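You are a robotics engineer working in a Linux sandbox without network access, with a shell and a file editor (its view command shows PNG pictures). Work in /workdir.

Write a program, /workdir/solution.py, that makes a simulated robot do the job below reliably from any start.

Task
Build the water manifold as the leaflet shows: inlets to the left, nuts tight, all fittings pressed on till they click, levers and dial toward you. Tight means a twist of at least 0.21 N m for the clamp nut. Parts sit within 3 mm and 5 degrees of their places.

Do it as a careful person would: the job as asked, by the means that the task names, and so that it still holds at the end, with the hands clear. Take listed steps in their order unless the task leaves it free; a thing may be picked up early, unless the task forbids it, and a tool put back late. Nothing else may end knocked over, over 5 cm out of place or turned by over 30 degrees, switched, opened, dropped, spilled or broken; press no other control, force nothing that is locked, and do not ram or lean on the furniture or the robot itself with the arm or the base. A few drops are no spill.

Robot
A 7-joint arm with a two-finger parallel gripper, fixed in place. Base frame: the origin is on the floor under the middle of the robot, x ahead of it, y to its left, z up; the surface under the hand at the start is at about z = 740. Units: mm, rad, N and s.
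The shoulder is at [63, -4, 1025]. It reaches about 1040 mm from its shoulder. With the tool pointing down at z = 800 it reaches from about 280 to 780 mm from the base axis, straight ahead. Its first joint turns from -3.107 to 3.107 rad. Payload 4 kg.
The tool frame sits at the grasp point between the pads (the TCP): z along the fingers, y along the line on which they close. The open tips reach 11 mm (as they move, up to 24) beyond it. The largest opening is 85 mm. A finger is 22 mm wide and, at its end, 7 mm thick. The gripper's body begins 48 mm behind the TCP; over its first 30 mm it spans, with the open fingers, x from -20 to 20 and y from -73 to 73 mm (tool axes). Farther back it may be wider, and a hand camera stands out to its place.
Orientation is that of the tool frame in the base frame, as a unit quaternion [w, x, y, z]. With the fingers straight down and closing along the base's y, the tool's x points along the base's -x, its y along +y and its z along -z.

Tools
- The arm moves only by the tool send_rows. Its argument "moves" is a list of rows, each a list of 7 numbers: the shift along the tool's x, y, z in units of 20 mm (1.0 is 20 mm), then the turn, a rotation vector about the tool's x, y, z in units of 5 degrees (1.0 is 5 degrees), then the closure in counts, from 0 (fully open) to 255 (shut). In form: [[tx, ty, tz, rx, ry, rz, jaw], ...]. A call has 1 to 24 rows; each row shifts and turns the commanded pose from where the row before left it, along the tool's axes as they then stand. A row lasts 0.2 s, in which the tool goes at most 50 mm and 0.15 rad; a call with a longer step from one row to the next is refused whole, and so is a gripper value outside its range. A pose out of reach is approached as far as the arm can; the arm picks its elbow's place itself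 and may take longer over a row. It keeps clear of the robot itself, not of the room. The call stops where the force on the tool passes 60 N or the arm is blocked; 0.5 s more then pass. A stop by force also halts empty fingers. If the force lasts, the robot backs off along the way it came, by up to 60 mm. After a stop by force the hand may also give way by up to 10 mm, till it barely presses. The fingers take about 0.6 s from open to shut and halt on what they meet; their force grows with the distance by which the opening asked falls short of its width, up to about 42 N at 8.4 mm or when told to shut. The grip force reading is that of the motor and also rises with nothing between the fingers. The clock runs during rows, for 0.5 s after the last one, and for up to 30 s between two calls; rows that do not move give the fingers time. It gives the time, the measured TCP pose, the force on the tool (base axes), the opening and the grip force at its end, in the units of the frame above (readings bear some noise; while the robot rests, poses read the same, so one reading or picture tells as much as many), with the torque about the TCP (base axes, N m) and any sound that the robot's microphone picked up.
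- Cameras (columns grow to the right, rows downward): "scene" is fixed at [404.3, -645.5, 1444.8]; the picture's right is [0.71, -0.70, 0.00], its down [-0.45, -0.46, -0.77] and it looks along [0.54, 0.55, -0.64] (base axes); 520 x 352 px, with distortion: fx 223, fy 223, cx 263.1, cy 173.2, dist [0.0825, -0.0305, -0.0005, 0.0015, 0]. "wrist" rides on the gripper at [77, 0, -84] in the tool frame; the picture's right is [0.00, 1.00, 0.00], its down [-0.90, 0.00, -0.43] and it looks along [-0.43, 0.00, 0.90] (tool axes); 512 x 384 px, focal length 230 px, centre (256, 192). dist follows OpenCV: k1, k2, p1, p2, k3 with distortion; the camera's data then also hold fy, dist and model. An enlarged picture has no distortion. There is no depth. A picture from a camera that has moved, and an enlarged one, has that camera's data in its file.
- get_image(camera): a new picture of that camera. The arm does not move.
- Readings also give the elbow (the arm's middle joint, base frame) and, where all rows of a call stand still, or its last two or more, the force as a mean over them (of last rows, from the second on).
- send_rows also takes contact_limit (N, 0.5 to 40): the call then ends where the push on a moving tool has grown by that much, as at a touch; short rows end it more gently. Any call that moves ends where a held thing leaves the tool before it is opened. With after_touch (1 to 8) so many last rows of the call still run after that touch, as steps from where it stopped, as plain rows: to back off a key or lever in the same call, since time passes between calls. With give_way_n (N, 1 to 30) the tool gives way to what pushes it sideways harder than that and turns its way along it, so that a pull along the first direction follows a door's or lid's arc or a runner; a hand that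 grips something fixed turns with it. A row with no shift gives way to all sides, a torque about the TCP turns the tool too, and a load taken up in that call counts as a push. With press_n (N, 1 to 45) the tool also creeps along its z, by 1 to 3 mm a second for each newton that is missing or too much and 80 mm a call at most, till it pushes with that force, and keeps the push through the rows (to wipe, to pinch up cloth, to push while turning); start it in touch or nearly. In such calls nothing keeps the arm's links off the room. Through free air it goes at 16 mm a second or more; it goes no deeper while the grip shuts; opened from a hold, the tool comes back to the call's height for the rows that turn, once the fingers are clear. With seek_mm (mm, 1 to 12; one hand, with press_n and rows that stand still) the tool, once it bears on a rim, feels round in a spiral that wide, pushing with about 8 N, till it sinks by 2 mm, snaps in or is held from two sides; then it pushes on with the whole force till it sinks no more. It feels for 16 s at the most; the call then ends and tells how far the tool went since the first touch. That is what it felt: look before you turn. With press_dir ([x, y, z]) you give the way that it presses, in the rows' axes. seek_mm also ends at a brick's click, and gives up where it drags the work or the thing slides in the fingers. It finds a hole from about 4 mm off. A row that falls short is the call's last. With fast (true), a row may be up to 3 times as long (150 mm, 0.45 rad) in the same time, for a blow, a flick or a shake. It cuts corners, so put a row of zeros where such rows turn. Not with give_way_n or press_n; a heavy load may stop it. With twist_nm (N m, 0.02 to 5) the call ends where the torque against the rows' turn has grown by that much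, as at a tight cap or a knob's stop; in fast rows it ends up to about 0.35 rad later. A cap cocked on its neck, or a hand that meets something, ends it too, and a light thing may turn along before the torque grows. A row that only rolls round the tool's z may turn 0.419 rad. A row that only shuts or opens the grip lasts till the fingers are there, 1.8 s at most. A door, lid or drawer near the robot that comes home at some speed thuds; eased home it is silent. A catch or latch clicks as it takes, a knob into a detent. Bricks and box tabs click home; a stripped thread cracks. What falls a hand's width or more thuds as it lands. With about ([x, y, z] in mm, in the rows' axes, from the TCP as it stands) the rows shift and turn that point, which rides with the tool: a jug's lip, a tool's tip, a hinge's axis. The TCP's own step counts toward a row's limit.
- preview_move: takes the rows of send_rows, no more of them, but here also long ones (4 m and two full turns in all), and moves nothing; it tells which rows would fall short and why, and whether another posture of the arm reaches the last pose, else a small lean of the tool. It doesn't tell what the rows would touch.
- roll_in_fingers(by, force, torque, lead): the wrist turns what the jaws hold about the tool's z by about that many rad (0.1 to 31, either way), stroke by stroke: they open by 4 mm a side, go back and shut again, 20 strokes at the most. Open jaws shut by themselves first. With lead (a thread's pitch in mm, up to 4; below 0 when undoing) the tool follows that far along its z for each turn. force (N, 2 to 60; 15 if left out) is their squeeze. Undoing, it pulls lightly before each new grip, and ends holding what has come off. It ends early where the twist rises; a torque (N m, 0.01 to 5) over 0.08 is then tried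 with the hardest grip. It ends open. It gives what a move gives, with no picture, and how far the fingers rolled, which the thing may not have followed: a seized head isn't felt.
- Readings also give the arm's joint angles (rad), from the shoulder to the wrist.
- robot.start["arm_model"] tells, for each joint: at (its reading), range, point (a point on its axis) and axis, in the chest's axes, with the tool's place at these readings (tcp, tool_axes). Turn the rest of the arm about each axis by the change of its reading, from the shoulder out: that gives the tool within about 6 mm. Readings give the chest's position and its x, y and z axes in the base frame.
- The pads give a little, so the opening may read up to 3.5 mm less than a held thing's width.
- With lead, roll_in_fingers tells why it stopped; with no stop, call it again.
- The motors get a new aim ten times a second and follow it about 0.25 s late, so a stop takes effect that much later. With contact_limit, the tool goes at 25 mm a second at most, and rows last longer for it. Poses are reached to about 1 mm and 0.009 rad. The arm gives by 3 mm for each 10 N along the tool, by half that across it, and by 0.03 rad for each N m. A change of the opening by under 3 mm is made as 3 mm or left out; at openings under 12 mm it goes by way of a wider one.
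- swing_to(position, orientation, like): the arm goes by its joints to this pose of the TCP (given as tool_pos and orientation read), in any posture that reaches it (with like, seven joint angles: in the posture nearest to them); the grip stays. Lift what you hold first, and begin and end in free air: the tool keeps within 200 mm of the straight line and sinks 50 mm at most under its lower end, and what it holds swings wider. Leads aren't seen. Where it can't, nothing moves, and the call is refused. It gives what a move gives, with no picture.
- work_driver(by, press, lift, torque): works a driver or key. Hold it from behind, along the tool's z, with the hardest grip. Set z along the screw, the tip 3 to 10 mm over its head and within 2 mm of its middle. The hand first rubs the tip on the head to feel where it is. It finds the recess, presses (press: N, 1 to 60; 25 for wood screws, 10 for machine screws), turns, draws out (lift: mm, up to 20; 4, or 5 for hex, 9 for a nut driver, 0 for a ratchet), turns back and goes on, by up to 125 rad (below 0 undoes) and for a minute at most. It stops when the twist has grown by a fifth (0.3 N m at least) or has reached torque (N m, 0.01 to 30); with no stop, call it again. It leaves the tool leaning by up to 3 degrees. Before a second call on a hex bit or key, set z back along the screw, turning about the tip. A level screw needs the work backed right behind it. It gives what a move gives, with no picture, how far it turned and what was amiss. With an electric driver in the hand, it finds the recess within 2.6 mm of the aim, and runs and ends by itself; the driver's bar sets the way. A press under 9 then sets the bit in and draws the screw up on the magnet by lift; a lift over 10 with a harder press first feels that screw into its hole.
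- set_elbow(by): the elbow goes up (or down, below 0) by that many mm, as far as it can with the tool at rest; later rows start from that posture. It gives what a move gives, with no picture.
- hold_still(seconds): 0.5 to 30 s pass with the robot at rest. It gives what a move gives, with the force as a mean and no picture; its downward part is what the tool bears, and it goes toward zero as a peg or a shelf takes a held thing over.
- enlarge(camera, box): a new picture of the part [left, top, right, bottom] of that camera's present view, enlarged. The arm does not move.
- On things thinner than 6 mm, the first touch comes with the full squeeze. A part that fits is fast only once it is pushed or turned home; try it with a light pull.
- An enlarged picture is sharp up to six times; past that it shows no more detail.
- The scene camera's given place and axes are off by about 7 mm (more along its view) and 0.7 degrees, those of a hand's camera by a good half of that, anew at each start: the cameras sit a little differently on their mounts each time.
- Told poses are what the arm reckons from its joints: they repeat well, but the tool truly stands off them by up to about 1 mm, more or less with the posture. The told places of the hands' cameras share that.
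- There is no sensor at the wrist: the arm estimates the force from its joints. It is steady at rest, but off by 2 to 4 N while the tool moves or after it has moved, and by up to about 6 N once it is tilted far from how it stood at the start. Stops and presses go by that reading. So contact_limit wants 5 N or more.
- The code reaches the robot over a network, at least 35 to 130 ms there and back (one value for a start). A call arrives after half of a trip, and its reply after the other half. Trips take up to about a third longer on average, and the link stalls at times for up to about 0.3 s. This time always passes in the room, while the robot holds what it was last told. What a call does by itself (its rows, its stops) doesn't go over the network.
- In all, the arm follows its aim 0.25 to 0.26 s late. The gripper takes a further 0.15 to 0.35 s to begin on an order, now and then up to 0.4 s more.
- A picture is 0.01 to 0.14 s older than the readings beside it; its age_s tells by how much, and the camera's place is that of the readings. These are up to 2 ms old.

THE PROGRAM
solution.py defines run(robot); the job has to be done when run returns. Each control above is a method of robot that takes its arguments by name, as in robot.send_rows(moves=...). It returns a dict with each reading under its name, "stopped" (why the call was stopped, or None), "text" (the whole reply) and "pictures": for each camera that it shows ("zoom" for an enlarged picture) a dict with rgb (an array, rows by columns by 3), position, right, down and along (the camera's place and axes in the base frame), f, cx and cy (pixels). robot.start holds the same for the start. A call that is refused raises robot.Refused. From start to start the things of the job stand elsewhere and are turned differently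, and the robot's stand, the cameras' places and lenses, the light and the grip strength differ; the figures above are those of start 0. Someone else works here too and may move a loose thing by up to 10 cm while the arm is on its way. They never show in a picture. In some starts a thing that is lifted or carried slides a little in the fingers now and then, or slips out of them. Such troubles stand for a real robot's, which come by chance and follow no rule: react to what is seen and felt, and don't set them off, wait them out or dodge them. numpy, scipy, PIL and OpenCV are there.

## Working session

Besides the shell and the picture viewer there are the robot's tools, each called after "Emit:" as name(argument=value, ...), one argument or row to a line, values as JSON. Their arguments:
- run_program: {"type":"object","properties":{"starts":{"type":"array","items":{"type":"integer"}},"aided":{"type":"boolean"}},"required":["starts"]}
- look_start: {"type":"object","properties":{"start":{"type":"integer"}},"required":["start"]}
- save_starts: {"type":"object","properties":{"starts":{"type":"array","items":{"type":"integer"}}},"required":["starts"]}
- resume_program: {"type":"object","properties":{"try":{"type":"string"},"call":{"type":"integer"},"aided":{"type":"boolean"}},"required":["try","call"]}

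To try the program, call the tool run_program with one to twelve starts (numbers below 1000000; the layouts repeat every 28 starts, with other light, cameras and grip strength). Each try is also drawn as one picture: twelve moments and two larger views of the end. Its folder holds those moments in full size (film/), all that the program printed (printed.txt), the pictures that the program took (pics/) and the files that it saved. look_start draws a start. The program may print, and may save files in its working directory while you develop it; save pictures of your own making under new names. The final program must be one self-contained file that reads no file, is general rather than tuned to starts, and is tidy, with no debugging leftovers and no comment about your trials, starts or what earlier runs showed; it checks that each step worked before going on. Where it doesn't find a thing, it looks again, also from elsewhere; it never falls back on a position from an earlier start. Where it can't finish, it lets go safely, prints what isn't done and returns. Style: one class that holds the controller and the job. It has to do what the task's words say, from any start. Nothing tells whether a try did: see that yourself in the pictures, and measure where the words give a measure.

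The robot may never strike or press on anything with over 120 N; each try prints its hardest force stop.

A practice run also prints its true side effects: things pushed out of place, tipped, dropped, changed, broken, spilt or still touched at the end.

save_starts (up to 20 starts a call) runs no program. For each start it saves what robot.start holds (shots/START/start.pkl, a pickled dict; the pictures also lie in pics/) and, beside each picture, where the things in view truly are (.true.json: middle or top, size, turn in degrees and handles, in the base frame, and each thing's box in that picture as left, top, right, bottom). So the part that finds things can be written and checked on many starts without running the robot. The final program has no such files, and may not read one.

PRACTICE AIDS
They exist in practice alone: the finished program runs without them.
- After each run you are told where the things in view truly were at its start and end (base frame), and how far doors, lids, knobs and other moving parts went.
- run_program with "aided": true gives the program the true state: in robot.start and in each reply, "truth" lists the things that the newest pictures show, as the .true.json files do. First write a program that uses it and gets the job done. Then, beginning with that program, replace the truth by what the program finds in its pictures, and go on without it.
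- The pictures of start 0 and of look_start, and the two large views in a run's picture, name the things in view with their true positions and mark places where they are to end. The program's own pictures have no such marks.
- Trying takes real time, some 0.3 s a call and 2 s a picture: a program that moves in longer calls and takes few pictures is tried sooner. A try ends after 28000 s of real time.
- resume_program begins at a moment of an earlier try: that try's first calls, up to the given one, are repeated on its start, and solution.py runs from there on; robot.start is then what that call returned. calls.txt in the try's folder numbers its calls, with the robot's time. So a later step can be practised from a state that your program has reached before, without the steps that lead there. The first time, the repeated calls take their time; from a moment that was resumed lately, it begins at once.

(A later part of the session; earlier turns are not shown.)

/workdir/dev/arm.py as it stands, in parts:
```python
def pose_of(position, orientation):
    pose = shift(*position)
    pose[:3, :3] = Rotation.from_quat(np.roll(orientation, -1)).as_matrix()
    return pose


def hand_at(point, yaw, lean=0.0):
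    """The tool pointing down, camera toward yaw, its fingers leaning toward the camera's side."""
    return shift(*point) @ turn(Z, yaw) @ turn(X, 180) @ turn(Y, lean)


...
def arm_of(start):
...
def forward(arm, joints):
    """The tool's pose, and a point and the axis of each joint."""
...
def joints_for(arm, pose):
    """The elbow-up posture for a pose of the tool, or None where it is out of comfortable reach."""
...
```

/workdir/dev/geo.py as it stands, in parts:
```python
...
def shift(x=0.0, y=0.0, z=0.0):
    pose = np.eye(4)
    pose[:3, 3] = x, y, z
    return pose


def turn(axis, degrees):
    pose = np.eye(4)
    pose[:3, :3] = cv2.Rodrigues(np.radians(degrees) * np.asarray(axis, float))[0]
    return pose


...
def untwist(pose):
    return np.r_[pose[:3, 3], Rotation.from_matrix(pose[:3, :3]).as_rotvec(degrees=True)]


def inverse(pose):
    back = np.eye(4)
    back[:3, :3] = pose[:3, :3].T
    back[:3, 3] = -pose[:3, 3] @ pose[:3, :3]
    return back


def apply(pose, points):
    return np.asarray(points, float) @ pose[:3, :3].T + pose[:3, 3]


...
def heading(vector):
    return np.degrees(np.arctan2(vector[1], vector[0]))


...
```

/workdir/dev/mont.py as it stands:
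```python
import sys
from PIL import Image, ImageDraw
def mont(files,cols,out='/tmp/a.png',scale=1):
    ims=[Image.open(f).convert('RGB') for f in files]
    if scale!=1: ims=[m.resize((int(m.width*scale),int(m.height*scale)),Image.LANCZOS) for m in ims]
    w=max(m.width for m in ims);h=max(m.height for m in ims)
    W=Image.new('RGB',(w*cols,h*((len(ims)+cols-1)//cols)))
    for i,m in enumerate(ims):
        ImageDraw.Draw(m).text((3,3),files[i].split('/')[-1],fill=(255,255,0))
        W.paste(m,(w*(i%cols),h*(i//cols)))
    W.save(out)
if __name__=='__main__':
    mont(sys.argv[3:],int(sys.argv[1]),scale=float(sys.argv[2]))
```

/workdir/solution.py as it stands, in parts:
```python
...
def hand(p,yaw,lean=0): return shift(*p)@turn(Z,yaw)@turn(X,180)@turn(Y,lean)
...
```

```bash
cd /workdir; cat > dev/exp.py <<'E'
import pickle
class E:
    def __init__(s,r):
        s.r=r;s.arm=arm_of(r.start);s.jaw=0;s.take(r.start);s.log=[]
    def take(s,r):
        s.last=r;s.T=pose_of(r['tool_pos'],r['orientation']);s.q=np.array(r['joint angles']);return r
    def say(s,tag):
        r=s.last;extra=[l for l in r['text'].split('\n') if l.split(':')[0] not in ('t','tool_pos','orientation','force','ft_torque','opening','finger_force','joint angles','elbow','chest position','chest axes') and not l.startswith('joints allow')]
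        print(tag,r['tool_pos'],'F',r['force'],'w',r['opening'],r['finger_force'],"t",r["t"],s.q.round(2),[x[:200] for x in extra])
    def follow(s,poses,step=40,still=1,**k):
        rows=[];at=s.T
        for T in poses:
            rv=untwist(inverse(at)@T)[3:];d=T[:3,3]-at[:3,3]
            n=int(max(1,np.ceil(np.linalg.norm(d)/step),np.ceil(np.linalg.norm(rv)/8)));R=at[:3,:3]
            for i in range(n):
                rows.append([*(R.T@d/n/20),*(rv/n/5),s.jaw]);R=R@turn(rv,1/n)[:3,:3]
            at=T
        rows+=[[0]*6+[s.jaw]]*still
        for i in range(0,len(rows),24):
            s.take(s.r.send_rows(moves=np.array(rows[i:i+24],float).tolist(),**k))
            if s.last['stopped']: s.say('STOP');return
    def go(s,T,step=30,still=1,fine=0,**k):
        for it in range(1+fine):
            if it and (s.last['stopped'] or np.linalg.norm(T[:3,3]-s.T[:3,3])<.35): break
            s.follow([T],step,still,**k)
    def travel(s,T):
        q=joints_for(s.arm,T);q0=s.q
        n=int(max(np.abs(q-q0).max()/.11,np.linalg.norm(T[:3,3]-s.T[:3,3])/35))+1
        s.follow([forward(s.arm,q0+(q-q0)*k/n)[0] for k in range(1,n)]+[T],48)
        print('travel',q.round(2),(s.q-q).round(2),untwist(inverse(T)@s.T).round(1),s.last['t'])
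    def up(s,d): s.go(shift(0,0,d)@s.T)
    def swing(s,T):
        q=joints_for(s.arm,T);s.take(s.r.swing_to(position=T[:3,3].tolist(),orientation=np.roll(Rotation.from_matrix(T[:3,:3]).as_quat(),1).tolist(),like=q.tolist()));s.say('swing')
    def grip(s,w):
        s.jaw=float(np.clip((85-w)*3,0,255)) if w>0 else 255;s.take(s.r.send_rows(moves=[[0]*6+[s.jaw]]))
    def shot(s,box=(171,170,341,297)):
        p=s.r.enlarge(camera='wrist',box=list(box))['pictures']['zoom'] if box else s.r.get_image(camera='wrist')['pictures']['wrist']
        s.log.append(dict(pic=p,T=s.T,opening=s.last['opening'],box=box));pickle.dump(s.log,open('log.pkl','wb'))
    def scene(s,box=(100,170,220,290)): s.r.enlarge(camera='scene',box=list(box))
    def pick(s,T,w):
        s.travel(shift(0,0,110)@T);s.grip(w);s.go(T@shift(0,0,-35),fine=1);s.go(T,step=5,contact_limit=8,fine=1);s.say('at');s.grip(0);s.say('grip');s.up(100);s.say('lift')
    def press(s,n,rows=6,**k):
        s.take(s.r.send_rows(moves=[[0]*6+[s.jaw]]*rows,press_n=n,**k));s.say('press %s %s'%(n,k))
E
cat > dev/e3.py <<'E'
import time
def run(robot):
    t0=time.time();e=E(robot)
    az=heading(e.T[:3,3]);e.up(1120-e.T[2,3])
    spot=lambda a:turn(Z,a)@hand_at((570,0,1110),0,25)
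    e.swing(spot(az))
    for a in ((-45,-15,15,45,75) if az<20 else (90,60,30,0,-30)):
        e.travel(spot(a));e.shot(None);e.shot((128,0,384,192));e.shot((128,168,384,360))
    print('wall',t0,time.time()-t0)
E
cat dev/geo.py dev/arm.py dev/exp.py dev/e3.py > solution.py
```

```text
(no output)
```

Emit:
run_program(
  starts=[1,5,11,19],
)

```text
start 1: the program ran to its end; ended at 24 s after 22 calls; force stops 0; side effects: none; picture: runs/011_start1/film.png
truly, at the start (base frame, mm): red manifold bar middle [675.0, 3.0, 762.0], turned -90.0 degrees; blue manifold bar middle [618.0, 3.0, 762.0], turned -90.0 degrees; clamp strap middle [769.0, 368.0, 745.0], turned -73.0 degrees; clamp strap middle [606.0, -531.0, 745.0], turned -16.0 degrees; red push-fit valve middle [363.0, -84.0, 751.0], turned 21.0 degrees; red push-fit valve middle [568.0, 393.0, 751.0], turned -19.0 degrees; white stop cap middle [674.0, 383.0, 753.0], turned 143.0 degrees; red push-fit valve middle [681.0, 263.0, 751.0], turned 135.0 degrees; red push-fit valve middle [407.0, 321.0, 751.0], turned 141.0 degrees; white stop cap middle [744.0, 88.0, 753.0], turned -93.0 degrees; blue push-fit valve middle [367.0, -236.0, 751.0], turned -165.0 degrees; blue push-fit valve middle [543.0, -345.0, 751.0], turned 58.0 degrees; blue push-fit valve middle [757.0, -275.0, 751.0], turned 158.0 degrees; pressure gauge middle [634.0, -264.0, 751.0], turned 121.0 degrees; blue push-fit valve middle [618.0, -373.0, 751.0], turned -178.0 degrees; blue push-fit valve middle [609.0, -447.0, 751.0], turned 64.0 degrees
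truly, at the end (base frame, mm): red manifold bar middle [675.0, 3.0, 762.0], turned -90.0 degrees; blue manifold bar middle [618.0, 3.0, 762.0], turned -90.0 degrees; clamp strap middle [769.0, 368.0, 745.0], turned -73.0 degrees; clamp strap middle [606.0, -531.0, 745.0], turned -16.0 degrees; red push-fit valve middle [363.0, -84.0, 751.0], turned 21.0 degrees; red push-fit valve middle [568.0, 393.0, 751.0], turned -19.0 degrees; white stop cap middle [674.0, 383.0, 753.0], turned 143.0 degrees; red push-fit valve middle [681.0, 263.0, 751.0], turned 135.0 degrees; red push-fit valve middle [407.0, 321.0, 751.0], turned 141.0 degrees; white stop cap middle [744.0, 88.0, 753.0], turned -93.0 degrees; blue push-fit valve middle [367.0, -236.0, 751.0], turned -165.0 degrees; blue push-fit valve middle [543.0, -345.0, 751.0], turned 58.0 degrees; blue push-fit valve middle [757.0, -275.0, 751.0], turned 158.0 degrees; pressure gauge middle [634.0, -264.0, 751.0], turned 121.0 degrees; blue push-fit valve middle [618.0, -373.0, 751.0], turned -178.0 degrees; blue push-fit valve middle [609.0, -447.0, 751.0], turned 64.0 degrees
swing [554.1, -131.2, 1109.8] F [-1.5, -2.1, -0.5] w 85.2 0.1 t 9.9 [-0.3   0.17 -0.04  1.56 -0.02  0.98  0.04] []
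travel [-0.89  0.21  0.    1.5  -0.06  0.99  0.13] [ 0.19 -0.    0.24  0.01 -0.08  0.    0.07] [ 0.8 -0.1 -0.5  0.1  0.1  0.1] 12.6
travel [-0.31  0.17  0.    1.56 -0.02  0.98  0.05] [ 0.01 -0.    0.    0.01  0.01 -0.01 -0.01] [-0.3 -0.5  0.9 -0.4  0.2 -0.1] 15.4
travel [ 0.3   0.17  0.    1.56  0.02  0.98 -0.05] [-0.2   0.01 -0.25 -0.01  0.06  0.01 -0.05] [-0.   0.1 -0.7  0.2 -0.2 -0.3] 18.2
travel [ 0.89  0.21  0.    1.5   0.05  0.99 -0.12] [-0.36  0.03 -0.47 -0.02  0.17  0.01 -0.13] [ 1.8 -0.1 -1.2  0.   0.2  0.3] 21.1
travel [ 1.44  0.28  0.    1.41  0.07  1.02 -0.16] [-0.44  0.06 -0.64 -0.01  0.29  0.04 -0.22] [-0.6 -0.4  0.2 -0.1 -0.   0. ] 23.9
wall 1798668389.5632734 20.401971340179443

start 5: the program ran to its end; ended at 25 s after 22 calls; force stops 0; side effects: none; picture: runs/011_start5/film.png
truly, at the start (base frame, mm): red manifold bar middle [624.0, 31.0, 762.0], turned -90.0 degrees; blue manifold bar middle [571.0, 53.0, 762.0], turned -90.0 degrees; clamp strap middle [389.0, 288.0, 745.0], turned -20.0 degrees; clamp strap middle [414.0, -458.0, 745.0], turned 91.0 degrees; red push-fit valve middle [361.0, 102.0, 751.0], turned 166.0 degrees; red push-fit valve middle [548.0, 329.0, 751.0], turned 96.0 degrees; white stop cap middle [402.0, 407.0, 753.0], turned 121.0 degrees; red push-fit valve middle [521.0, 454.0, 751.0], turned 131.0 degrees; red push-fit valve middle [704.0, 381.0, 751.0], turned 3.0 degrees; white stop cap middle [309.0, 176.0, 753.0], turned -66.0 degrees; blue push-fit valve middle [510.0, -219.0, 751.0], turned 154.0 degrees; blue push-fit valve middle [622.0, -192.0, 751.0], turned 66.0 degrees; blue push-fit valve middle [331.0, -110.0, 751.0], turned 135.0 degrees; pressure gauge middle [704.0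, -213.0, 751.0], turned -161.0 degrees; blue push-fit valve middle [571.0, -437.0, 751.0], turned 122.0 degrees; blue push-fit valve middle [525.0, -300.0, 751.0], turned 3.0 degrees
truly, at the end (base frame, mm): red manifold bar middle [624.0, 31.0, 762.0], turned -90.0 degrees; blue manifold bar middle [571.0, 53.0, 762.0], turned -90.0 degrees; clamp strap middle [389.0, 288.0, 745.0], turned -20.0 degrees; clamp strap middle [414.0, -458.0, 745.0], turned 91.0 degrees; red push-fit valve middle [361.0, 102.0, 751.0], turned 166.0 degrees; red push-fit valve middle [548.0, 329.0, 751.0], turned 96.0 degrees; white stop cap middle [402.0, 407.0, 753.0], turned 121.0 degrees; red push-fit valve middle [521.0, 454.0, 751.0], turned 131.0 degrees; red push-fit valve middle [704.0, 381.0, 751.0], turned 3.0 degrees; white stop cap middle [309.0, 176.0, 753.0], turned -66.0 degrees; blue push-fit valve middle [510.0, -219.0, 751.0], turned 154.0 degrees; blue push-fit valve middle [622.0, -192.0, 751.0], turned 66.0 degrees; blue push-fit valve middle [331.0, -110.0, 751.0], turned 135.0 degrees; pressure gauge middle [704.0, -213.0, 751.0], turned -161.0 degrees; blue push-fit valve middle [571.0, -437.0, 751.0], turned 122.0 degrees; blue push-fit valve middle [525.0, -300.0, 751.0], turned 3.0 degrees
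swing [497.4, 278.8, 1110.1] F [0.2, 1.6, -1.1] w 85.1 0.1 t 9.3 [ 0.63  0.19  0.05  1.53  0.02  0.99 -0.07] []
travel [ 1.7   0.32  0.    1.36  0.07  1.03 -0.15] [-0.28  0.03 -0.41  0.    0.21  0.01 -0.15] [-0.4 -0.3  1.3 -0.2  0.5  0.1] 13.4
travel [ 1.17  0.24  0.    1.46  0.06  1.   -0.15] [-0.18  0.02 -0.24 -0.02  0.09  0.02 -0.07] [ 1.3  0.1 -0.7 -0.1 -0.2 -0.4] 16.3
travel [ 0.6   0.19  0.    1.54  0.04  0.98 -0.09] [-0.02 -0.   -0.03  0.01  0.   -0.01 -0.  ] [-0.6  0.2 -0.3  0.2  0.3 -0.1] 19.1
travel [-0.    0.16  0.    1.56 -0.    0.98  0.  ] [ 0.17 -0.01  0.21  0.01 -0.06  0.01  0.05] [-1.7  1.3 -1.6  0.1 -0.2  0.2] 21.9
travel [-0.6   0.19  0.    1.54 -0.04  0.98  0.1 ] [ 0.42  0.    0.52  0.02 -0.14  0.01  0.12] [-0.3 -0.  -1.1 -0.1  0.1  0.1] 24.7
wall 1798668389.3980045 20.622831344604492

start 11: the program ran to its end; ended at 24 s after 22 calls; force stops 0; side effects: none; picture: runs/011_start11/film.png
truly, at the start (base frame, mm): red manifold bar middle [767.0, 78.0, 762.0], turned -104.0 degrees; blue manifold bar middle [673.0, 55.0, 762.0], turned 91.0 degrees; clamp strap middle [640.0, 417.0, 745.0], turned 69.0 degrees; clamp strap middle [693.0, -306.0, 745.0], turned 90.0 degrees; red push-fit valve middle [451.0, 394.0, 751.0], turned 114.0 degrees; red push-fit valve middle [550.0, 354.0, 751.0], turned 23.0 degrees; white stop cap middle [573.0, 480.0, 753.0], turned -83.0 degrees; red push-fit valve middle [747.0, 552.0, 751.0], turned -171.0 degrees; red push-fit valve middle [817.0, 391.0, 751.0], turned -76.0 degrees; white stop cap middle [670.0, 525.0, 753.0], turned 125.0 degrees; blue push-fit valve middle [464.0, -469.0, 751.0], turned -65.0 degrees; blue push-fit valve middle [546.0, -335.0, 751.0], turned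 95.0 degrees; blue push-fit valve middle [458.0, -125.0, 751.0], turned 164.0 degrees; pressure gauge middle [572.0, -221.0, 751.0], turned 127.0 degrees; blue push-fit valve middle [608.0, -487.0, 751.0], turned 120.0 degrees; blue push-fit valve middle [804.0, -169.0, 751.0], turned 96.0 degrees
truly, at the end (base frame, mm): red manifold bar middle [767.0, 78.0, 762.0], turned -104.0 degrees; blue manifold bar middle [673.0, 55.0, 762.0], turned 91.0 degrees; clamp strap middle [640.0, 417.0, 745.0], turned 69.0 degrees; clamp strap middle [693.0, -306.0, 745.0], turned 90.0 degrees; red push-fit valve middle [451.0, 394.0, 751.0], turned 114.0 degrees; red push-fit valve middle [550.0, 354.0, 751.0], turned 23.0 degrees; white stop cap middle [573.0, 480.0, 753.0], turned -83.0 degrees; red push-fit valve middle [747.0, 552.0, 751.0], turned -171.0 degrees; red push-fit valve middle [817.0, 391.0, 751.0], turned -76.0 degrees; white stop cap middle [670.0, 525.0, 753.0], turned 125.0 degrees; blue push-fit valve middle [464.0, -469.0, 751.0], turned -65.0 degrees; blue push-fit valve middle [546.0, -335.0, 751.0], turned 95.0 degrees; blue push-fit valve middle [458.0, -125.0, 751.0], turned 164.0 degrees; pressure gauge middle [572.0, -221.0, 751.0], turned 127.0 degrees; blue push-fit valve middle [608.0, -487.0, 751.0], turned 120.0 degrees; blue push-fit valve middle [804.0, -169.0, 751.0], turned 96.0 degrees
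swing [539.8, -183.5, 1109.8] F [-0.4, 0.5, 1.3] w 85.3 0.1 t 9.6 [-0.35  0.17  0.04  1.56 -0.03  0.98  0.06] []
travel [-0.9   0.21  0.    1.51 -0.06  0.99  0.13] [ 0.21  0.    0.26  0.01 -0.09  0.01  0.07] [-0.2  0.8  1.3  0.1 -0.2  0.2] 11.9
travel [-0.31  0.17  0.    1.56 -0.02  0.98  0.05] [ 0.02 -0.01  0.02  0.01 -0.01 -0.01  0.01] [-0.4 -1.4 -0.4  0.   0.3 -0.4] 14.9
travel [ 0.3   0.17  0.    1.56  0.02  0.98 -0.04] [-0.19  0.01 -0.22 -0.02  0.06  0.01 -0.05] [ 1.3 -0.1 -0.9  0.2 -0.2  0.3] 17.8
travel [ 0.89  0.21  0.    1.51  0.05  0.99 -0.12] [-0.38  0.04 -0.51 -0.01  0.18  0.01 -0.14] [-1.3 -0.4  0.1  0.   0.  -0. ] 20.6
travel [ 1.44  0.28  0.    1.42  0.07  1.02 -0.15] [-0.45  0.07 -0.66 -0.01  0.32  0.04 -0.24] [-1.2  0.4  1.6 -0.5 -0.1 -0.2] 23.5
wall 1798668387.3045151 20.01877784729004

start 19: the program ran to its end; ended at 25 s after 22 calls; force stops 0; side effects: none; picture: runs/011_start19/film.png
truly, at the start (base frame, mm): red manifold bar middle [652.0, 162.0, 762.0], turned 87.0 degrees; blue manifold bar middle [580.0, 93.0, 762.0], turned -91.0 degrees; clamp strap middle [596.0, 579.0, 745.0], turned -22.0 degrees; clamp strap middle [695.0, -107.0, 745.0], turned -57.0 degrees; red push-fit valve middle [658.0, 422.0, 751.0], turned -126.0 degrees; red push-fit valve middle [567.0, 487.0, 751.0], turned -143.0 degrees; white stop cap middle [595.0, 393.0, 753.0], turned -13.0 degrees; red push-fit valve middle [467.0, 421.0, 751.0], turned 99.0 degrees; red push-fit valve middle [349.0, 532.0, 751.0], turned 87.0 degrees; white stop cap middle [431.0, 494.0, 753.0], turned 133.0 degrees; blue push-fit valve middle [357.0, -349.0, 751.0], turned -176.0 degrees; blue push-fit valve middle [341.0, -36.0, 751.0], turned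 155.0 degrees; blue push-fit valve middle [362.0, -198.0, 751.0], turned -80.0 degrees; pressure gauge middle [478.0, -316.0, 751.0], turned 6.0 degrees; blue push-fit valve middle [600.0, -269.0, 751.0], turned 62.0 degrees; blue push-fit valve middle [556.0, -186.0, 751.0], turned -63.0 degrees
truly, at the end (base frame, mm): red manifold bar middle [652.0, 162.0, 762.0], turned 87.0 degrees; blue manifold bar middle [580.0, 93.0, 762.0], turned -91.0 degrees; clamp strap middle [596.0, 579.0, 745.0], turned -22.0 degrees; clamp strap middle [695.0, -107.0, 745.0], turned -57.0 degrees; red push-fit valve middle [658.0, 422.0, 751.0], turned -126.0 degrees; red push-fit valve middle [567.0, 487.0, 751.0], turned -143.0 degrees; white stop cap middle [595.0, 393.0, 753.0], turned -13.0 degrees; red push-fit valve middle [467.0, 421.0, 751.0], turned 99.0 degrees; red push-fit valve middle [349.0, 532.0, 751.0], turned 87.0 degrees; white stop cap middle [431.0, 494.0, 753.0], turned 133.0 degrees; blue push-fit valve middle [357.0, -349.0, 751.0], turned -176.0 degrees; blue push-fit valve middle [341.0, -36.0, 751.0], turned 155.0 degrees; blue push-fit valve middle [362.0, -198.0, 751.0], turned -80.0 degrees; pressure gauge middle [478.0, -316.0, 751.0], turned 6.0 degrees; blue push-fit valve middle [600.0, -269.0, 751.0], turned 62.0 degrees; blue push-fit valve middle [556.0, -186.0, 751.0], turned -63.0 degrees
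swing [567.3, -58.1, 1110.2] F [0.9, -0.3, 1.8] w 85.1 0.1 t 9.3 [-0.08  0.16  0.04  1.56 -0.02  0.98  0.04] []
travel [-0.9   0.21  0.    1.51 -0.06  0.99  0.13] [ 0.29  0.    0.38  0.01 -0.12  0.01  0.1 ] [-1.3  1.1  0.7  0.  -0.1  0. ] 12.3
travel [-0.31  0.17  0.    1.56 -0.02  0.98  0.05] [ 0.11  0.    0.13 -0.   -0.03  0.    0.03] [ 0.4 -1.2  0.1  0.   0.   0.1] 15.6
travel [ 0.3   0.17  0.    1.56  0.02  0.98 -0.04] [-0.11  0.01 -0.13 -0.01  0.04  0.   -0.03] [-0.   0.2 -0.  -0.1 -0.1 -0.1] 18.6
travel [ 0.89  0.21  0.    1.51  0.05  0.99 -0.12] [-0.28  0.02 -0.37 -0.01  0.13  0.01 -0.11] [-0.1 -0.   0.1 -0.1 -0.   0.2] 21.8
travel [ 1.44  0.28  0.    1.42  0.07  1.01 -0.16] [-0.41  0.05 -0.6  -0.01  0.27  0.03 -0.2 ] [-1.4 -0.2 -0.4 -0.1 -0.   0. ] 24.9
wall 1798668389.584205 20.850651025772095
```

```bash
cd /workdir
cat > dev/e2.py <<'E'
def run(robot):
    e=E(robot);B=np.array([461.3,50.5,740.3]);hand=hand_at;tip=fingertip
    P=shift(448.81,434.02,752.7)@turn(Z,-102.41)@turn(Y,90)@turn(Z,-108.3)@shift(0,0,-29)
    G=hand(apply(P,[0,0,48.5])+[0,0,-2.8],-102.41+180,45)@shift(0,0,-24.5)
    e.up(100);e.grip(85)
    e.take(robot.set_elbow(by=100));e.say('elbow')
    for yaw in (45,135,-45):
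        e.travel(hand((450,-250,1050),yaw-29,0));
        p=robot.get_image(camera='scene')['pictures']['scene'];d=e.T[:3,3]+[0,0,90]-p['position'];u=p['cx']+p['f']*(d@p['right'])/(d@p['along']);v=p['cy']+p['f']*(d@p['down'])/(d@p['along'])
        u=np.clip(u,81,430);v=np.clip(v,81,270)
        z=robot.enlarge(camera='scene',box=[int(u-80),int(v-80),int(u+80),int(v+80)])['pictures']['zoom'];e.log.append(dict(pic=z,T=e.T,opening=85))
    e.grip(30);e.travel(shift(0,0,170)@G@shift(0,0,-100));e.take(robot.set_elbow(by=100));e.say('elbow');e.go(G@shift(0,0,-100));e.shot();e.go(G@shift(0,0,-25),fine=1);e.go(G,step=5,contact_limit=8,fine=1);e.say('at');e.grip(0);e.say('grip');e.shot()
    g=inverse(e.T)@P;e.up(150)
    for side in (90,-90):
        T=shift(520,380,740.3)@inverse(g);Q=shift(520,380,740.3)@turn(Z,36+side-heading(T[:3,2]));T=Q@inverse(g);print(joints_for(e.arm,T),heading(Q[:3,0]))
        if joints_for(e.arm,T) is not None: break
    e.travel(shift(0,0,150)@T);e.shot();e.go(shift(0,0,6)@T,fine=1);e.go(shift(0,0,-4)@T,step=2,contact_limit=5);e.say('stand');print(T[:3,3]);e.scene((70,140,160,210));e.grip(32);e.go(e.T@shift(0,0,-50));e.shot();e.up(90)
    G=Q@hand([0,0,39.5+24.5],0)
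    if joints_for(e.arm,G) is None: G=G@turn(Z,180)
    print(heading(G[:3,0]))
    e.travel(G@shift(0,0,-100));e.shot();e.go(G@shift(0,0,-28),fine=2);e.go(G,step=5,contact_limit=8,fine=1);e.say('at');e.grip(0);e.say('grip');e.shot()
    g=inverse(e.T)@Q;e.up(130)
    T=shift(*(B+[39.6,110-1.2,24+45]))@inverse(g)
    e.travel(shift(0,0,60)@T);e.shot();e.go(shift(0,0,4)@T,fine=2);e.shot();e.go(shift(0,0,-22)@T,step=2,contact_limit=6);e.say('touch');print('depth',T[2,3]-e.T[2,3])
    e.press(20,4,seek_mm=3);print('depth',T[2,3]-e.T[2,3]);e.press(45,8);print('depth',T[2,3]-e.T[2,3]);e.shot()
    e.go(shift(0,0,20)@e.T,step=2,contact_limit=10);e.say('pull');e.shot()
    e.grip(30);e.up(100);e.shot();e.scene()
    Q=shift(322.58,275.49,740.3);G=Q@hand([0,0,8+24],90)
    e.pick(G,40);g=inverse(G)@Q;e.shot()
    T=shift(*(B+[39.6,22-1.2,24+45]))@inverse(g)
    e.travel(shift(0,0,60)@T);e.shot();e.go(shift(0,2.5,4)@T,fine=2);e.shot();e.go(shift(0,0,-22)@e.T,step=2,contact_limit=6);e.say('touch');print('depth',T[2,3]-e.T[2,3])
    e.press(45,4,seek_mm=4);print('depth',T[2,3]-e.T[2,3]);e.shot()
    e.grip(40);e.up(100);e.shot();e.scene()
E
cat dev/geo.py dev/arm.py dev/exp.py dev/e2.py > solution.py; tail -5 runs/008_start0/calls.txt
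```

```text
69 272.6 s roll_in_fingers
70 273.8 s send_rows
71 275.4 s send_rows
72 275.5 s enlarge
73 275.6 s enlarge
```

Emit:
resume_program(
  try="008_start0",
  call=71,
)

```text
start 0: the program crashed; ended at 280 s after 3 calls; force stops 0; side effects: none; picture: runs/012_start0/film.png
truly, at the start (base frame, mm): red manifold bar middle [625.0, 53.0, 762.0], turned -90.0 degrees; blue manifold bar middle [568.0, 53.0, 762.0], turned -90.0 degrees; clamp strap middle [578.0, 359.0, 745.0], turned -48.0 degrees; clamp strap middle [577.0, -201.0, 745.0], turned -177.0 degrees; red push-fit valve middle [453.0, 433.0, 751.0], turned -12.0 degrees; red push-fit valve middle [683.0, 542.0, 751.0], turned -56.0 degrees; white stop cap middle [321.0, 275.0, 753.0], turned -38.0 degrees; red push-fit valve middle [712.0, 467.0, 751.0], turned 0.0 degrees; red push-fit valve middle [675.0, 138.0, 751.0], turned -178.0 degrees; white stop cap middle [320.0, 154.0, 753.0], turned -30.0 degrees; blue push-fit valve middle [457.0, -201.0, 751.0], turned 180.0 degrees; blue push-fit valve middle [693.0, -18.0, 751.0], turned -100.0 degrees; blue push-fit valve middle [364.0, -73.0, 751.0], turned -8.0 degrees; pressure gauge middle [371.0, -135.0, 751.0], turned 8.0 degrees; blue push-fit valve middle [477.0, -382.0, 751.0], turned -92.0 degrees; blue push-fit valve middle [448.0, -139.0, 753.0], turned -98.0 degrees
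truly, at the end (base frame, mm): red manifold bar middle [501.0, 62.0, 786.0], turned -90.0 degrees; blue manifold bar middle [421.0, 63.0, 786.0], turned -90.0 degrees; clamp strap middle [578.0, 359.0, 745.0], turned -48.0 degrees; clamp strap middle [460.0, -100.0, 795.0], turned 180.0 degrees; red push-fit valve middle [453.0, 433.0, 751.0], turned -12.0 degrees; red push-fit valve middle [683.0, 542.0, 751.0], turned -56.0 degrees; white stop cap middle [321.0, 275.0, 753.0], turned -38.0 degrees; red push-fit valve middle [712.0, 467.0, 751.0], turned 0.0 degrees; red push-fit valve middle [675.0, 138.0, 751.0], turned -178.0 degrees; white stop cap middle [320.0, 154.0, 753.0], turned -30.0 degrees; blue push-fit valve middle [457.0, -201.0, 751.0], turned 180.0 degrees; blue push-fit valve middle [693.0, -18.0, 751.0], turned -100.0 degrees; blue push-fit valve middle [364.0, -73.0, 751.0], turned -8.0 degrees; pressure gauge middle [371.0, -135.0, 751.0], turned 8.0 degrees; blue push-fit valve middle [477.0, -382.0, 751.0], turned -92.0 degrees; blue push-fit valve middle [448.0, -139.0, 753.0], turned -98.0 degrees
elbow [460.1, -99.6, 1030.3] F [-1.0, 1.1, -0.1] w 85.1 0.0 t 279.5 [-0.06  0.27  0.23  1.6  -0.05  1.28 -1.63] ['out of reach, approached as far as the arm can: row 1']
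Traceback (most recent call last):
  File "solution.py", line 348, in run
    e.travel(hand((450,-250,1050),yaw-29,0));
    ~~~~~~~~^^^^^^^^^^^^^^^^^^^^^^^^^^^^^^^^
  File "solution.py", line 325, in travel
    n=int(max(np.abs(q-q0).max()/.11,np.linalg.norm(T[:3,3]-s.T[:3,3])/35))+1
                     ~^~~
TypeError: unsupported operand type(s) for -: 'NoneType' and 'float'
```

```bash
cd /workdir; python3 - <<'E'
import pickle,time
exec(open('dev/geo.py').read()+open('dev/arm.py').read())
st=pickle.load(open(f'shots/0/start.pkl','rb'));arm=arm_of(st)
print(joints_for(arm,hand_at((450,-250,1050),16,0)))
E
sed -i 's/s.r=r;s.arm=arm_of(r.start);/s.r=r;print(r.start["arm_model"]["at"],r.start["joint angles"],r.start["arm_model"]["tool_axes"],pose_of(r.start["tool_pos"],r.start["orientation"]).round(2));s.arm=arm_of(pickle.load(open("\/workdir\/shots\/0\/start.pkl","rb")));/' dev/exp.py; cat dev/geo.py dev/arm.py dev/exp.py dev/e2.py > solution.py
```

```text
[-5.72845007e-01  3.74967113e-01  0.00000000e+00  1.37736346e+00
  1.07704720e-03  1.38921600e+00  8.51655650e-01]
```

Emit:
resume_program(
  try="008_start0",
  call=71,
)

```text
start 0: the program ran to its end; ended at 408 s after 84 calls; force stops 0; side effects: none; picture: runs/013_start0/film.png
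truly, at the start (base frame, mm): red manifold bar middle [625.0, 53.0, 762.0], turned -90.0 degrees; blue manifold bar middle [568.0, 53.0, 762.0], turned -90.0 degrees; clamp strap middle [578.0, 359.0, 745.0], turned -48.0 degrees; clamp strap middle [577.0, -201.0, 745.0], turned -177.0 degrees; red push-fit valve middle [453.0, 433.0, 751.0], turned -12.0 degrees; red push-fit valve middle [683.0, 542.0, 751.0], turned -56.0 degrees; white stop cap middle [321.0, 275.0, 753.0], turned -38.0 degrees; red push-fit valve middle [712.0, 467.0, 751.0], turned 0.0 degrees; red push-fit valve middle [675.0, 138.0, 751.0], turned -178.0 degrees; white stop cap middle [320.0, 154.0, 753.0], turned -30.0 degrees; blue push-fit valve middle [457.0, -201.0, 751.0], turned 180.0 degrees; blue push-fit valve middle [693.0, -18.0, 751.0], turned -100.0 degrees; blue push-fit valve middle [364.0, -73.0, 751.0], turned -8.0 degrees; pressure gauge middle [371.0, -135.0, 751.0], turned 8.0 degrees; blue push-fit valve middle [477.0, -382.0, 751.0], turned -92.0 degrees; blue push-fit valve middle [448.0, -139.0, 753.0], turned -98.0 degrees
truly, at the end (base frame, mm): red manifold bar middle [501.0, 62.0, 786.0], turned -90.0 degrees; blue manifold bar middle [421.0, 63.0, 786.0], turned -90.0 degrees; clamp strap middle [578.0, 359.0, 745.0], turned -48.0 degrees; clamp strap middle [460.0, -100.0, 795.0], turned 180.0 degrees; red push-fit valve middle [495.0, 159.0, 828.0], turned -84.0 degrees; red push-fit valve middle [683.0, 542.0, 751.0], turned -56.0 degrees; white stop cap middle [501.0, 71.0, 806.0], turned -44.0 degrees; red push-fit valve middle [712.0, 467.0, 751.0], turned 0.0 degrees; red push-fit valve middle [675.0, 138.0, 751.0], turned -178.0 degrees;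 white stop cap middle [320.0, 154.0, 753.0], turned -30.0 degrees; blue push-fit valve middle [457.0, -201.0, 751.0], turned 180.0 degrees; blue push-fit valve middle [693.0, -18.0, 751.0], turned -100.0 degrees; blue push-fit valve middle [364.0, -73.0, 751.0], turned -8.0 degrees; pressure gauge middle [371.0, -135.0, 751.0], turned 8.0 degrees; blue push-fit valve middle [477.0, -382.0, 751.0], turned -92.0 degrees; blue push-fit valve middle [448.0, -139.0, 753.0], turned -98.0 degrees
 20 {'seek_mm': 3} [501.7, 158.7, 865.6] F [-3.7, 2.8, 6.6] w 13.2 41.8 t 370.3 [ 0.65  0.6   0.46  1.71 -0.32  0.91 -0.07] ['mean force: [-0.59, 1.82, 8.05]', 'the tool went since the first touch: [0.4, 0.0, -3.2]']
depth 7.999999999999886
press 45 {} [502.7, 158.9, 859.3] F [-12.8, -1.1, 45.0] w 13.2 41.9 t 372.5 [ 0.64  0.61  0.45  1.71 -0.33  0.89 -0.06] ['mean force: [-10.1, -0.16, 34.45]']
depth 14.299999999999955
STOP [501.7, 158.9, 861.1] F [-3.4, 1.4, 5.8] w 13.2 41.8 t 373.6 [ 0.63  0.6   0.44  1.72 -0.32  0.88 -0.06] ["stopped in row 2: the force on the tool changed by as much as was asked; the commanded pose now lies on the row's line, as far along as the tool got"]
pull [501.7, 158.9, 861.1] F [-3.4, 1.4, 5.8] w 13.2 41.8 t 373.6 [ 0.63  0.6   0.44  1.72 -0.32  0.88 -0.06] ["stopped in row 2: the force on the tool changed by as much as was asked; the commanded pose now lies on the row's line, as far along as the tool got"]
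travel [0.81 0.39 0.   1.97 0.   0.78 0.76] [ 0.02  0.    0.03 -0.   -0.02 -0.    0.02] [ 1.2  0.5  0.4  0.1  0.2 -0.2] 381.4
at [323.4, 275.5, 772.4] F [-0.7, 2.1, 1.9] w 40.0 0.1 t 388.2 [ 0.81  0.62  0.01  2.08 -0.02  0.43  0.79] []
grip [323.0, 275.2, 772.3] F [-0.7, 2.2, 1.7] w 24.9 41.6 t 389.4 [ 0.81  0.62  0.01  2.08 -0.02  0.43  0.79] ['mean force: [-0.69, 2.1, 1.66]']
lift [322.9, 275.7, 872.7] F [0.0, 1.9, -0.2] w 24.9 41.3 t 391.0 [ 0.83  0.4   0.03  1.99 -0.02  0.74  0.79] []
travel [0.16 0.48 0.   1.73 0.   0.93 1.41] [ 0.07 -0.    0.1   0.01 -0.05 -0.    0.04] [-1.5 -1.4  0.3 -0.1 -0.2  0.4] 393.5
STOP [500.9, 73.2, 840.1] F [-0.4, 0.8, 1.6] w 24.9 41.7 t 398.5 [ 0.21  0.57  0.07  1.81 -0.06  0.75  1.46] ["stopped in row 6: the force on the tool changed by as much as was asked; the commanded pose now lies on the row's line, as far along as the tool got"]
touch [500.9, 73.2, 840.1] F [-0.4, 0.8, 1.6] w 24.9 41.7 t 398.5 [ 0.21  0.57  0.07  1.81 -0.06  0.75  1.46] ["stopped in row 6: the force on the tool changed by as much as was asked; the commanded pose now lies on the row's line, as far along as the tool got"]
depth 1.1999999999999318
press 45 {'seek_mm': 4} [500.4, 71.0, 813.4] F [0.0, 0.5, 1.4] w 24.4 41.9 t 404.7 [ 0.2   0.62  0.06  1.83 -0.04  0.69  1.46] ['mean force: [-1.61, 0.15, 16.17]', 'the tool went since the first touch: [-0.1, -2.0, -26.6]', 'heard: snap', 'stopped in row 4: it sank and bears again, or is held from two sides; the commanded pose is now the measured one']
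depth 27.899999999999977
```

```bash
cd /workdir; cut -c1-330 runs/013_start0/printed.txt | head -32; ls runs/013_start0/pics | grep png | tr '\n' ' '; python3 dev/mont.py 3 1 $(ls runs/013_start0/pics/*zoom*.png | head -3)
```

```text
[0.60947, 0.25168, -0.1604, 1.45578, 0.04014, 1.43623, 2.37103] [0.239, 0.415, 0.661, 1.815, -0.283, 1.009, -1.395] [[-1.0, 0.0002, -0.0008], [0.0002, 1.0, 0.0007], [0.0008, 0.0007, -1.0]] [[-3.500e-01 -9.400e-01 -0.000e+00  4.602e+02]
 [-9.400e-01  3.500e-01 -1.000e-02 -1.000e+02]
 [ 1.000e-02 -0.000e+00 -1.000e+00  9.304e+02]
 [ 0.000e+00  0.000e+00  0.000e+00  1.000e+00]]
elbow [460.1, -99.6, 1030.3] F [-1.0, 1.1, -0.1] w 85.1 0.0 t 279.5 [-0.06  0.27  0.23  1.6  -0.05  1.28 -1.63] ['out of reach, approached as far as the arm can: row 1']
travel [-0.57  0.37  0.    1.38  0.    1.39  0.85] [-0.05  0.   -0.07 -0.    0.03  0.   -0.02] [ 0.3 -0.  -0.1 -0.1 -0.2 -0.2] 284.9
travel [-0.57  0.37  0.    1.38 -0.    1.39  2.42] [-0.25  0.03 -0.38 -0.01  0.15  0.01 -0.13] [-0.4 -0.7  0.3 -0.1 -0.1  0.2] 288.8
travel [-0.57  0.38  0.    1.38  0.    1.39 -0.72] [ 0.15 -0.    0.23  0.   -0.09  0.    0.08] [ 0.7 -0.5 -0.9  0.2 -0.1 -0. ] 295.9
travel [ 0.34  0.24  0.    2.04 -1.12  0.73  1.85] [-0.68  0.13 -0.88 -0.02  0.39 -0.25 -0.33] [-0.3  0.   0.   0.1 -0.2 -0.1] 304.2
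elbow [425.5, 329.1, 1007.4] F [0.4, 2.6, 2.1] w 30.5 0.1 t 306.6 [ 0.24  0.25 -0.13  2.04 -1.09  0.7   1.82] ['out of reach, approached as far as the arm can: row 1']
at [441.2, 397.7, 766.7] F [0.5, 1.1, 1.3] w 30.5 0.1 t 313.7 [ 0.54  0.88  0.05  2.09 -2.12  0.72  2.9 ] []
grip [441.0, 397.8, 767.3] F [0.6, 0.6, 1.5] w 13.2 42.6 t 314.9 [ 0.54  0.88  0.05  2.09 -2.12  0.72  2.9 ] ['mean force: [0.42, 0.76, 1.36]']
[ 0.30856064  1.1016923   0.          1.11318806 -0.76127731  1.31876877
 -0.89907033] 17.558253013628033
travel [ 0.31  0.91  0.    1.01 -0.73  1.54 -1.1 ] [ 0.15  0.01  0.34  0.01 -0.23  0.12  0.1 ] [ 0.4 -0.2  0.9 -0.3  0.1 -0. ] 324.3
STOP [528.8, 368.3, 805.9] F [-1.0, 2.5, 2.8] w 13.2 42.2 t 328.9 [ 0.45  1.11  0.31  1.12 -1.    1.45 -0.78] ["stopped in row 6: the force on the tool changed by as much as was asked; the commanded pose now lies on the row's line, as far along as the tool got"]
stand [528.8, 368.3, 805.9] F [-1.0, 2.5, 2.8] w 13.2 42.2 t 328.9 [ 0.45  1.11  0.31  1.12 -1.    1.45 -0.78] ["stopped in row 6: the force on the tool changed by as much as was asked; the commanded pose now lies on the row's line, as far along as the tool got"]
[528.42568412 368.07555877 806.3521261 ]
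17.558253013628033
travel [ 0.69  0.8   0.    1.12  0.    1.23 -0.38] [ 0.18  0.01  0.39  0.01 -0.3   0.03  0.19] [-0.3  0.1  0.1  0.1 -0.1 -0.3] 337.2
at [520.3, 379.9, 804.7] F [0.0, 1.4, 0.1] w 31.9 0.1 t 342.6 [ 0.88  0.92  0.38  1.24 -0.35  1.03 -0.15] []
grip [520.3, 380.0, 804.6] F [0.0, 1.5, 0.1] w 13.7 41.9 t 343.8 [ 0.88  0.92  0.38  1.24 -0.35  1.03 -0.15] ['mean force: [-0.02, 1.48, 0.12]']
travel [ 0.34  0.48  0.    1.6   0.    1.06 -0.35] [ 0.35  0.03  0.53  0.02 -0.29  0.03  0.26] [-0.3  0.  -0.2  0.1  0.   0.2] 347.8
STOP [501.3, 158.9, 869.3] F [0.0, 3.2, 2.5] w 13.7 41.3 t 353.1 [ 0.66  0.6   0.48  1.7  -0.34  0.92 -0.05] ["stopped in row 7: the force on the tool changed by as much as was asked; the commanded pose now lies on the row's line, as far along as the tool got"]
touch [501.3, 158.9, 869.3] F [0.0, 3.2, 2.5] w 13.7 41.3 t 353.1 [ 0.66  0.6   0.48  1.7  -0.34  0.92 -0.05] ["stopped in row 7: the force on the tool changed by as much as was asked; the commanded pose now lies on the row's line, as far along as the tool got"]
depth 4.2999999999999545
press 20 {'seek_mm': 3} [501.7, 158.7, 865.6] F [-3.7, 2.8, 6.6] w 13.2 41.8 t 370.3 [ 0.65  0.6   0.46  1.71 -0.32  0.91 -0.07] ['mean force: [-0.59, 1.82, 8.05]', 'the tool went since the first touch: [0.4, 0.0, -3.2]']
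depth 7.999999999999886
press 45 {} [502.7, 158.9, 859.3] F [-12.8, -1.1, 45.0] w 13.2 41.9 t 372.5 [ 0.64  0.61  0.45  1.71 -0.33  0.89 -0.06] ['mean force: [-10.1, -0.16, 34.45]']
depth 14.299999999999955
STOP [501.7, 158.9, 861.1] F [-3.4, 1.4, 5.8] w 13.2 41.8 t 373.6 [ 0.63  0.6   0.44  1.72 -0.32  0.88 -0.06] ["stopped in row 2: the force on the tool changed by as much as was asked; the commanded pose now lies on the row's line, as far along as the tool got"]
pull [501.7, 158.9, 861.1] F [-3.4, 1.4, 5.8] w 13.2 41.8 t 373.6 [ 0.63  0.6   0.44  1.72 -0.32  0.88 -0.06] ["stopped in row 2: the force on the tool changed by as much as was asked; the commanded pose now lies on the row's line, as far along as the tool got"]
097_scene.png 098_zoom.png 100_scene.png 101_zoom.png 104_scene.png 105_zoom.png 111_zoom.png 118_zoom.png 122_zoom.png 126_zoom.png 130_zoom.png 133_zoom.png 139_zoom.png 143_zoom.png 147_zoom.png 152_zoom.png 154_zoom.png 157_zoom.png 158_zoom.png 168_zoom.png 170_zoom.png 174_zoom.png 177_zoom.png 180_zoom.png 181_zoom.png 
```

View /tmp/a.png

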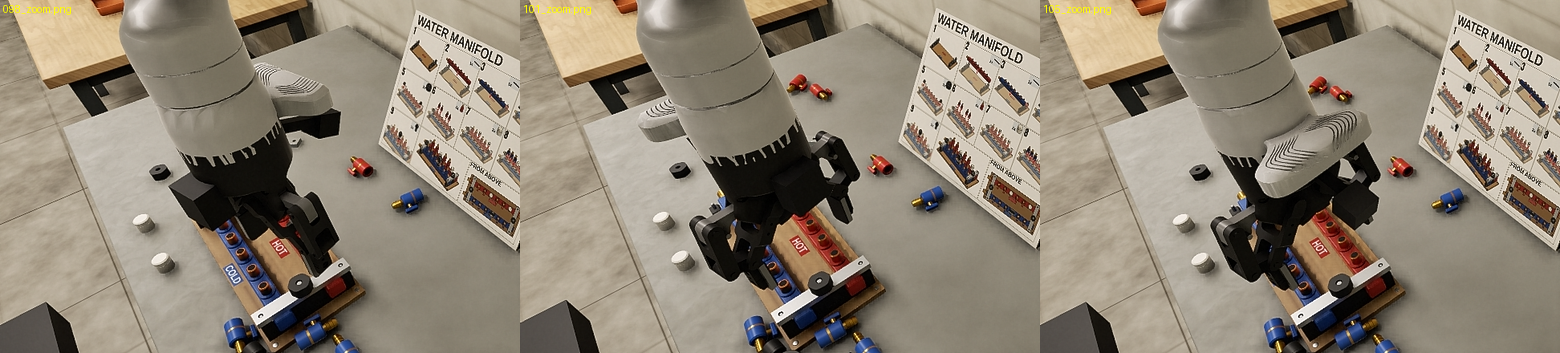

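```bash
cd /workdir; python3 dev/mont.py 5 0.62 $(ls runs/013_start0/pics/*zoom*.png | tail -n +4 | head -20)
```

```text
(no output)
```

View /tmp/a.png

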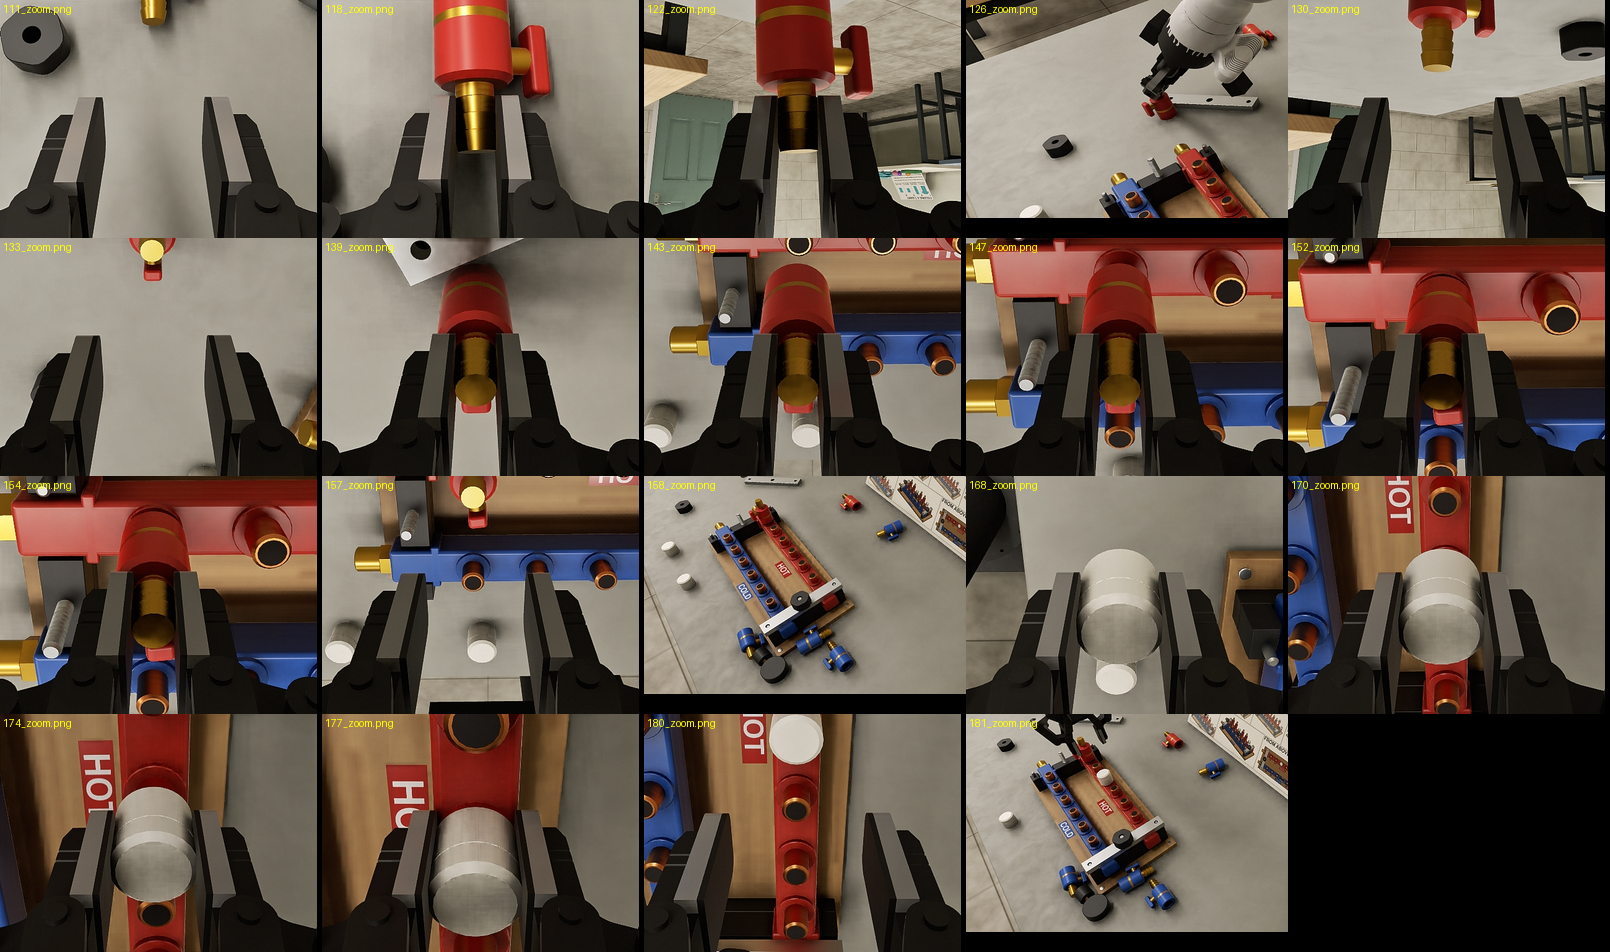

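```bash
cd /workdir; sed -i 's/print(r.start\["arm_model"\]\["at"\].*round(2));s.arm/s.arm/' dev/exp.py; grep -n "s.r=r" dev/exp.py; sed -n 145,150p runs/013_start0/calls.txt
cat > dev/e4.py <<'E'
def run(robot):
    e=E(robot);e.jaw=255;e.take(robot.hold_still(seconds=.5));z0=e.T[2,3]-4;out=[]
    for i in range(32):
        r=e.take(robot.send_rows(moves=[[0,0,1.25/20,0,0,0,255],[0]*6+[255]]))
        out.append('%.1f:%s%s'%(z0-e.T[2,3],np.round(r['force']).astype(int).tolist(),' HEARD '+r['text'].split('heard')[1][:12] if 'heard' in r['text'] else ''))
        if r['stopped'] or r['force'][2]>52: break
    print(' '.join(out));print(r.keys());e.shot()
    e.up(12);e.grip(30);e.up(100);e.shot((128,60,384,252))
E
cat dev/geo.py dev/arm.py dev/exp.py dev/e4.py > solution.py
```

```text
4:        s.r=r;s.arm=arm_of(pickle.load(open("/workdir/shots/0/start.pkl","rb")));s.jaw=0;s.take(r.start);s.log=[]
145 394.7 s send_rows
146 395.7 s send_rows
147 396.7 s send_rows
148 396.8 s enlarge
149 398.5 s send_rows
150 404.7 s send_rows
```

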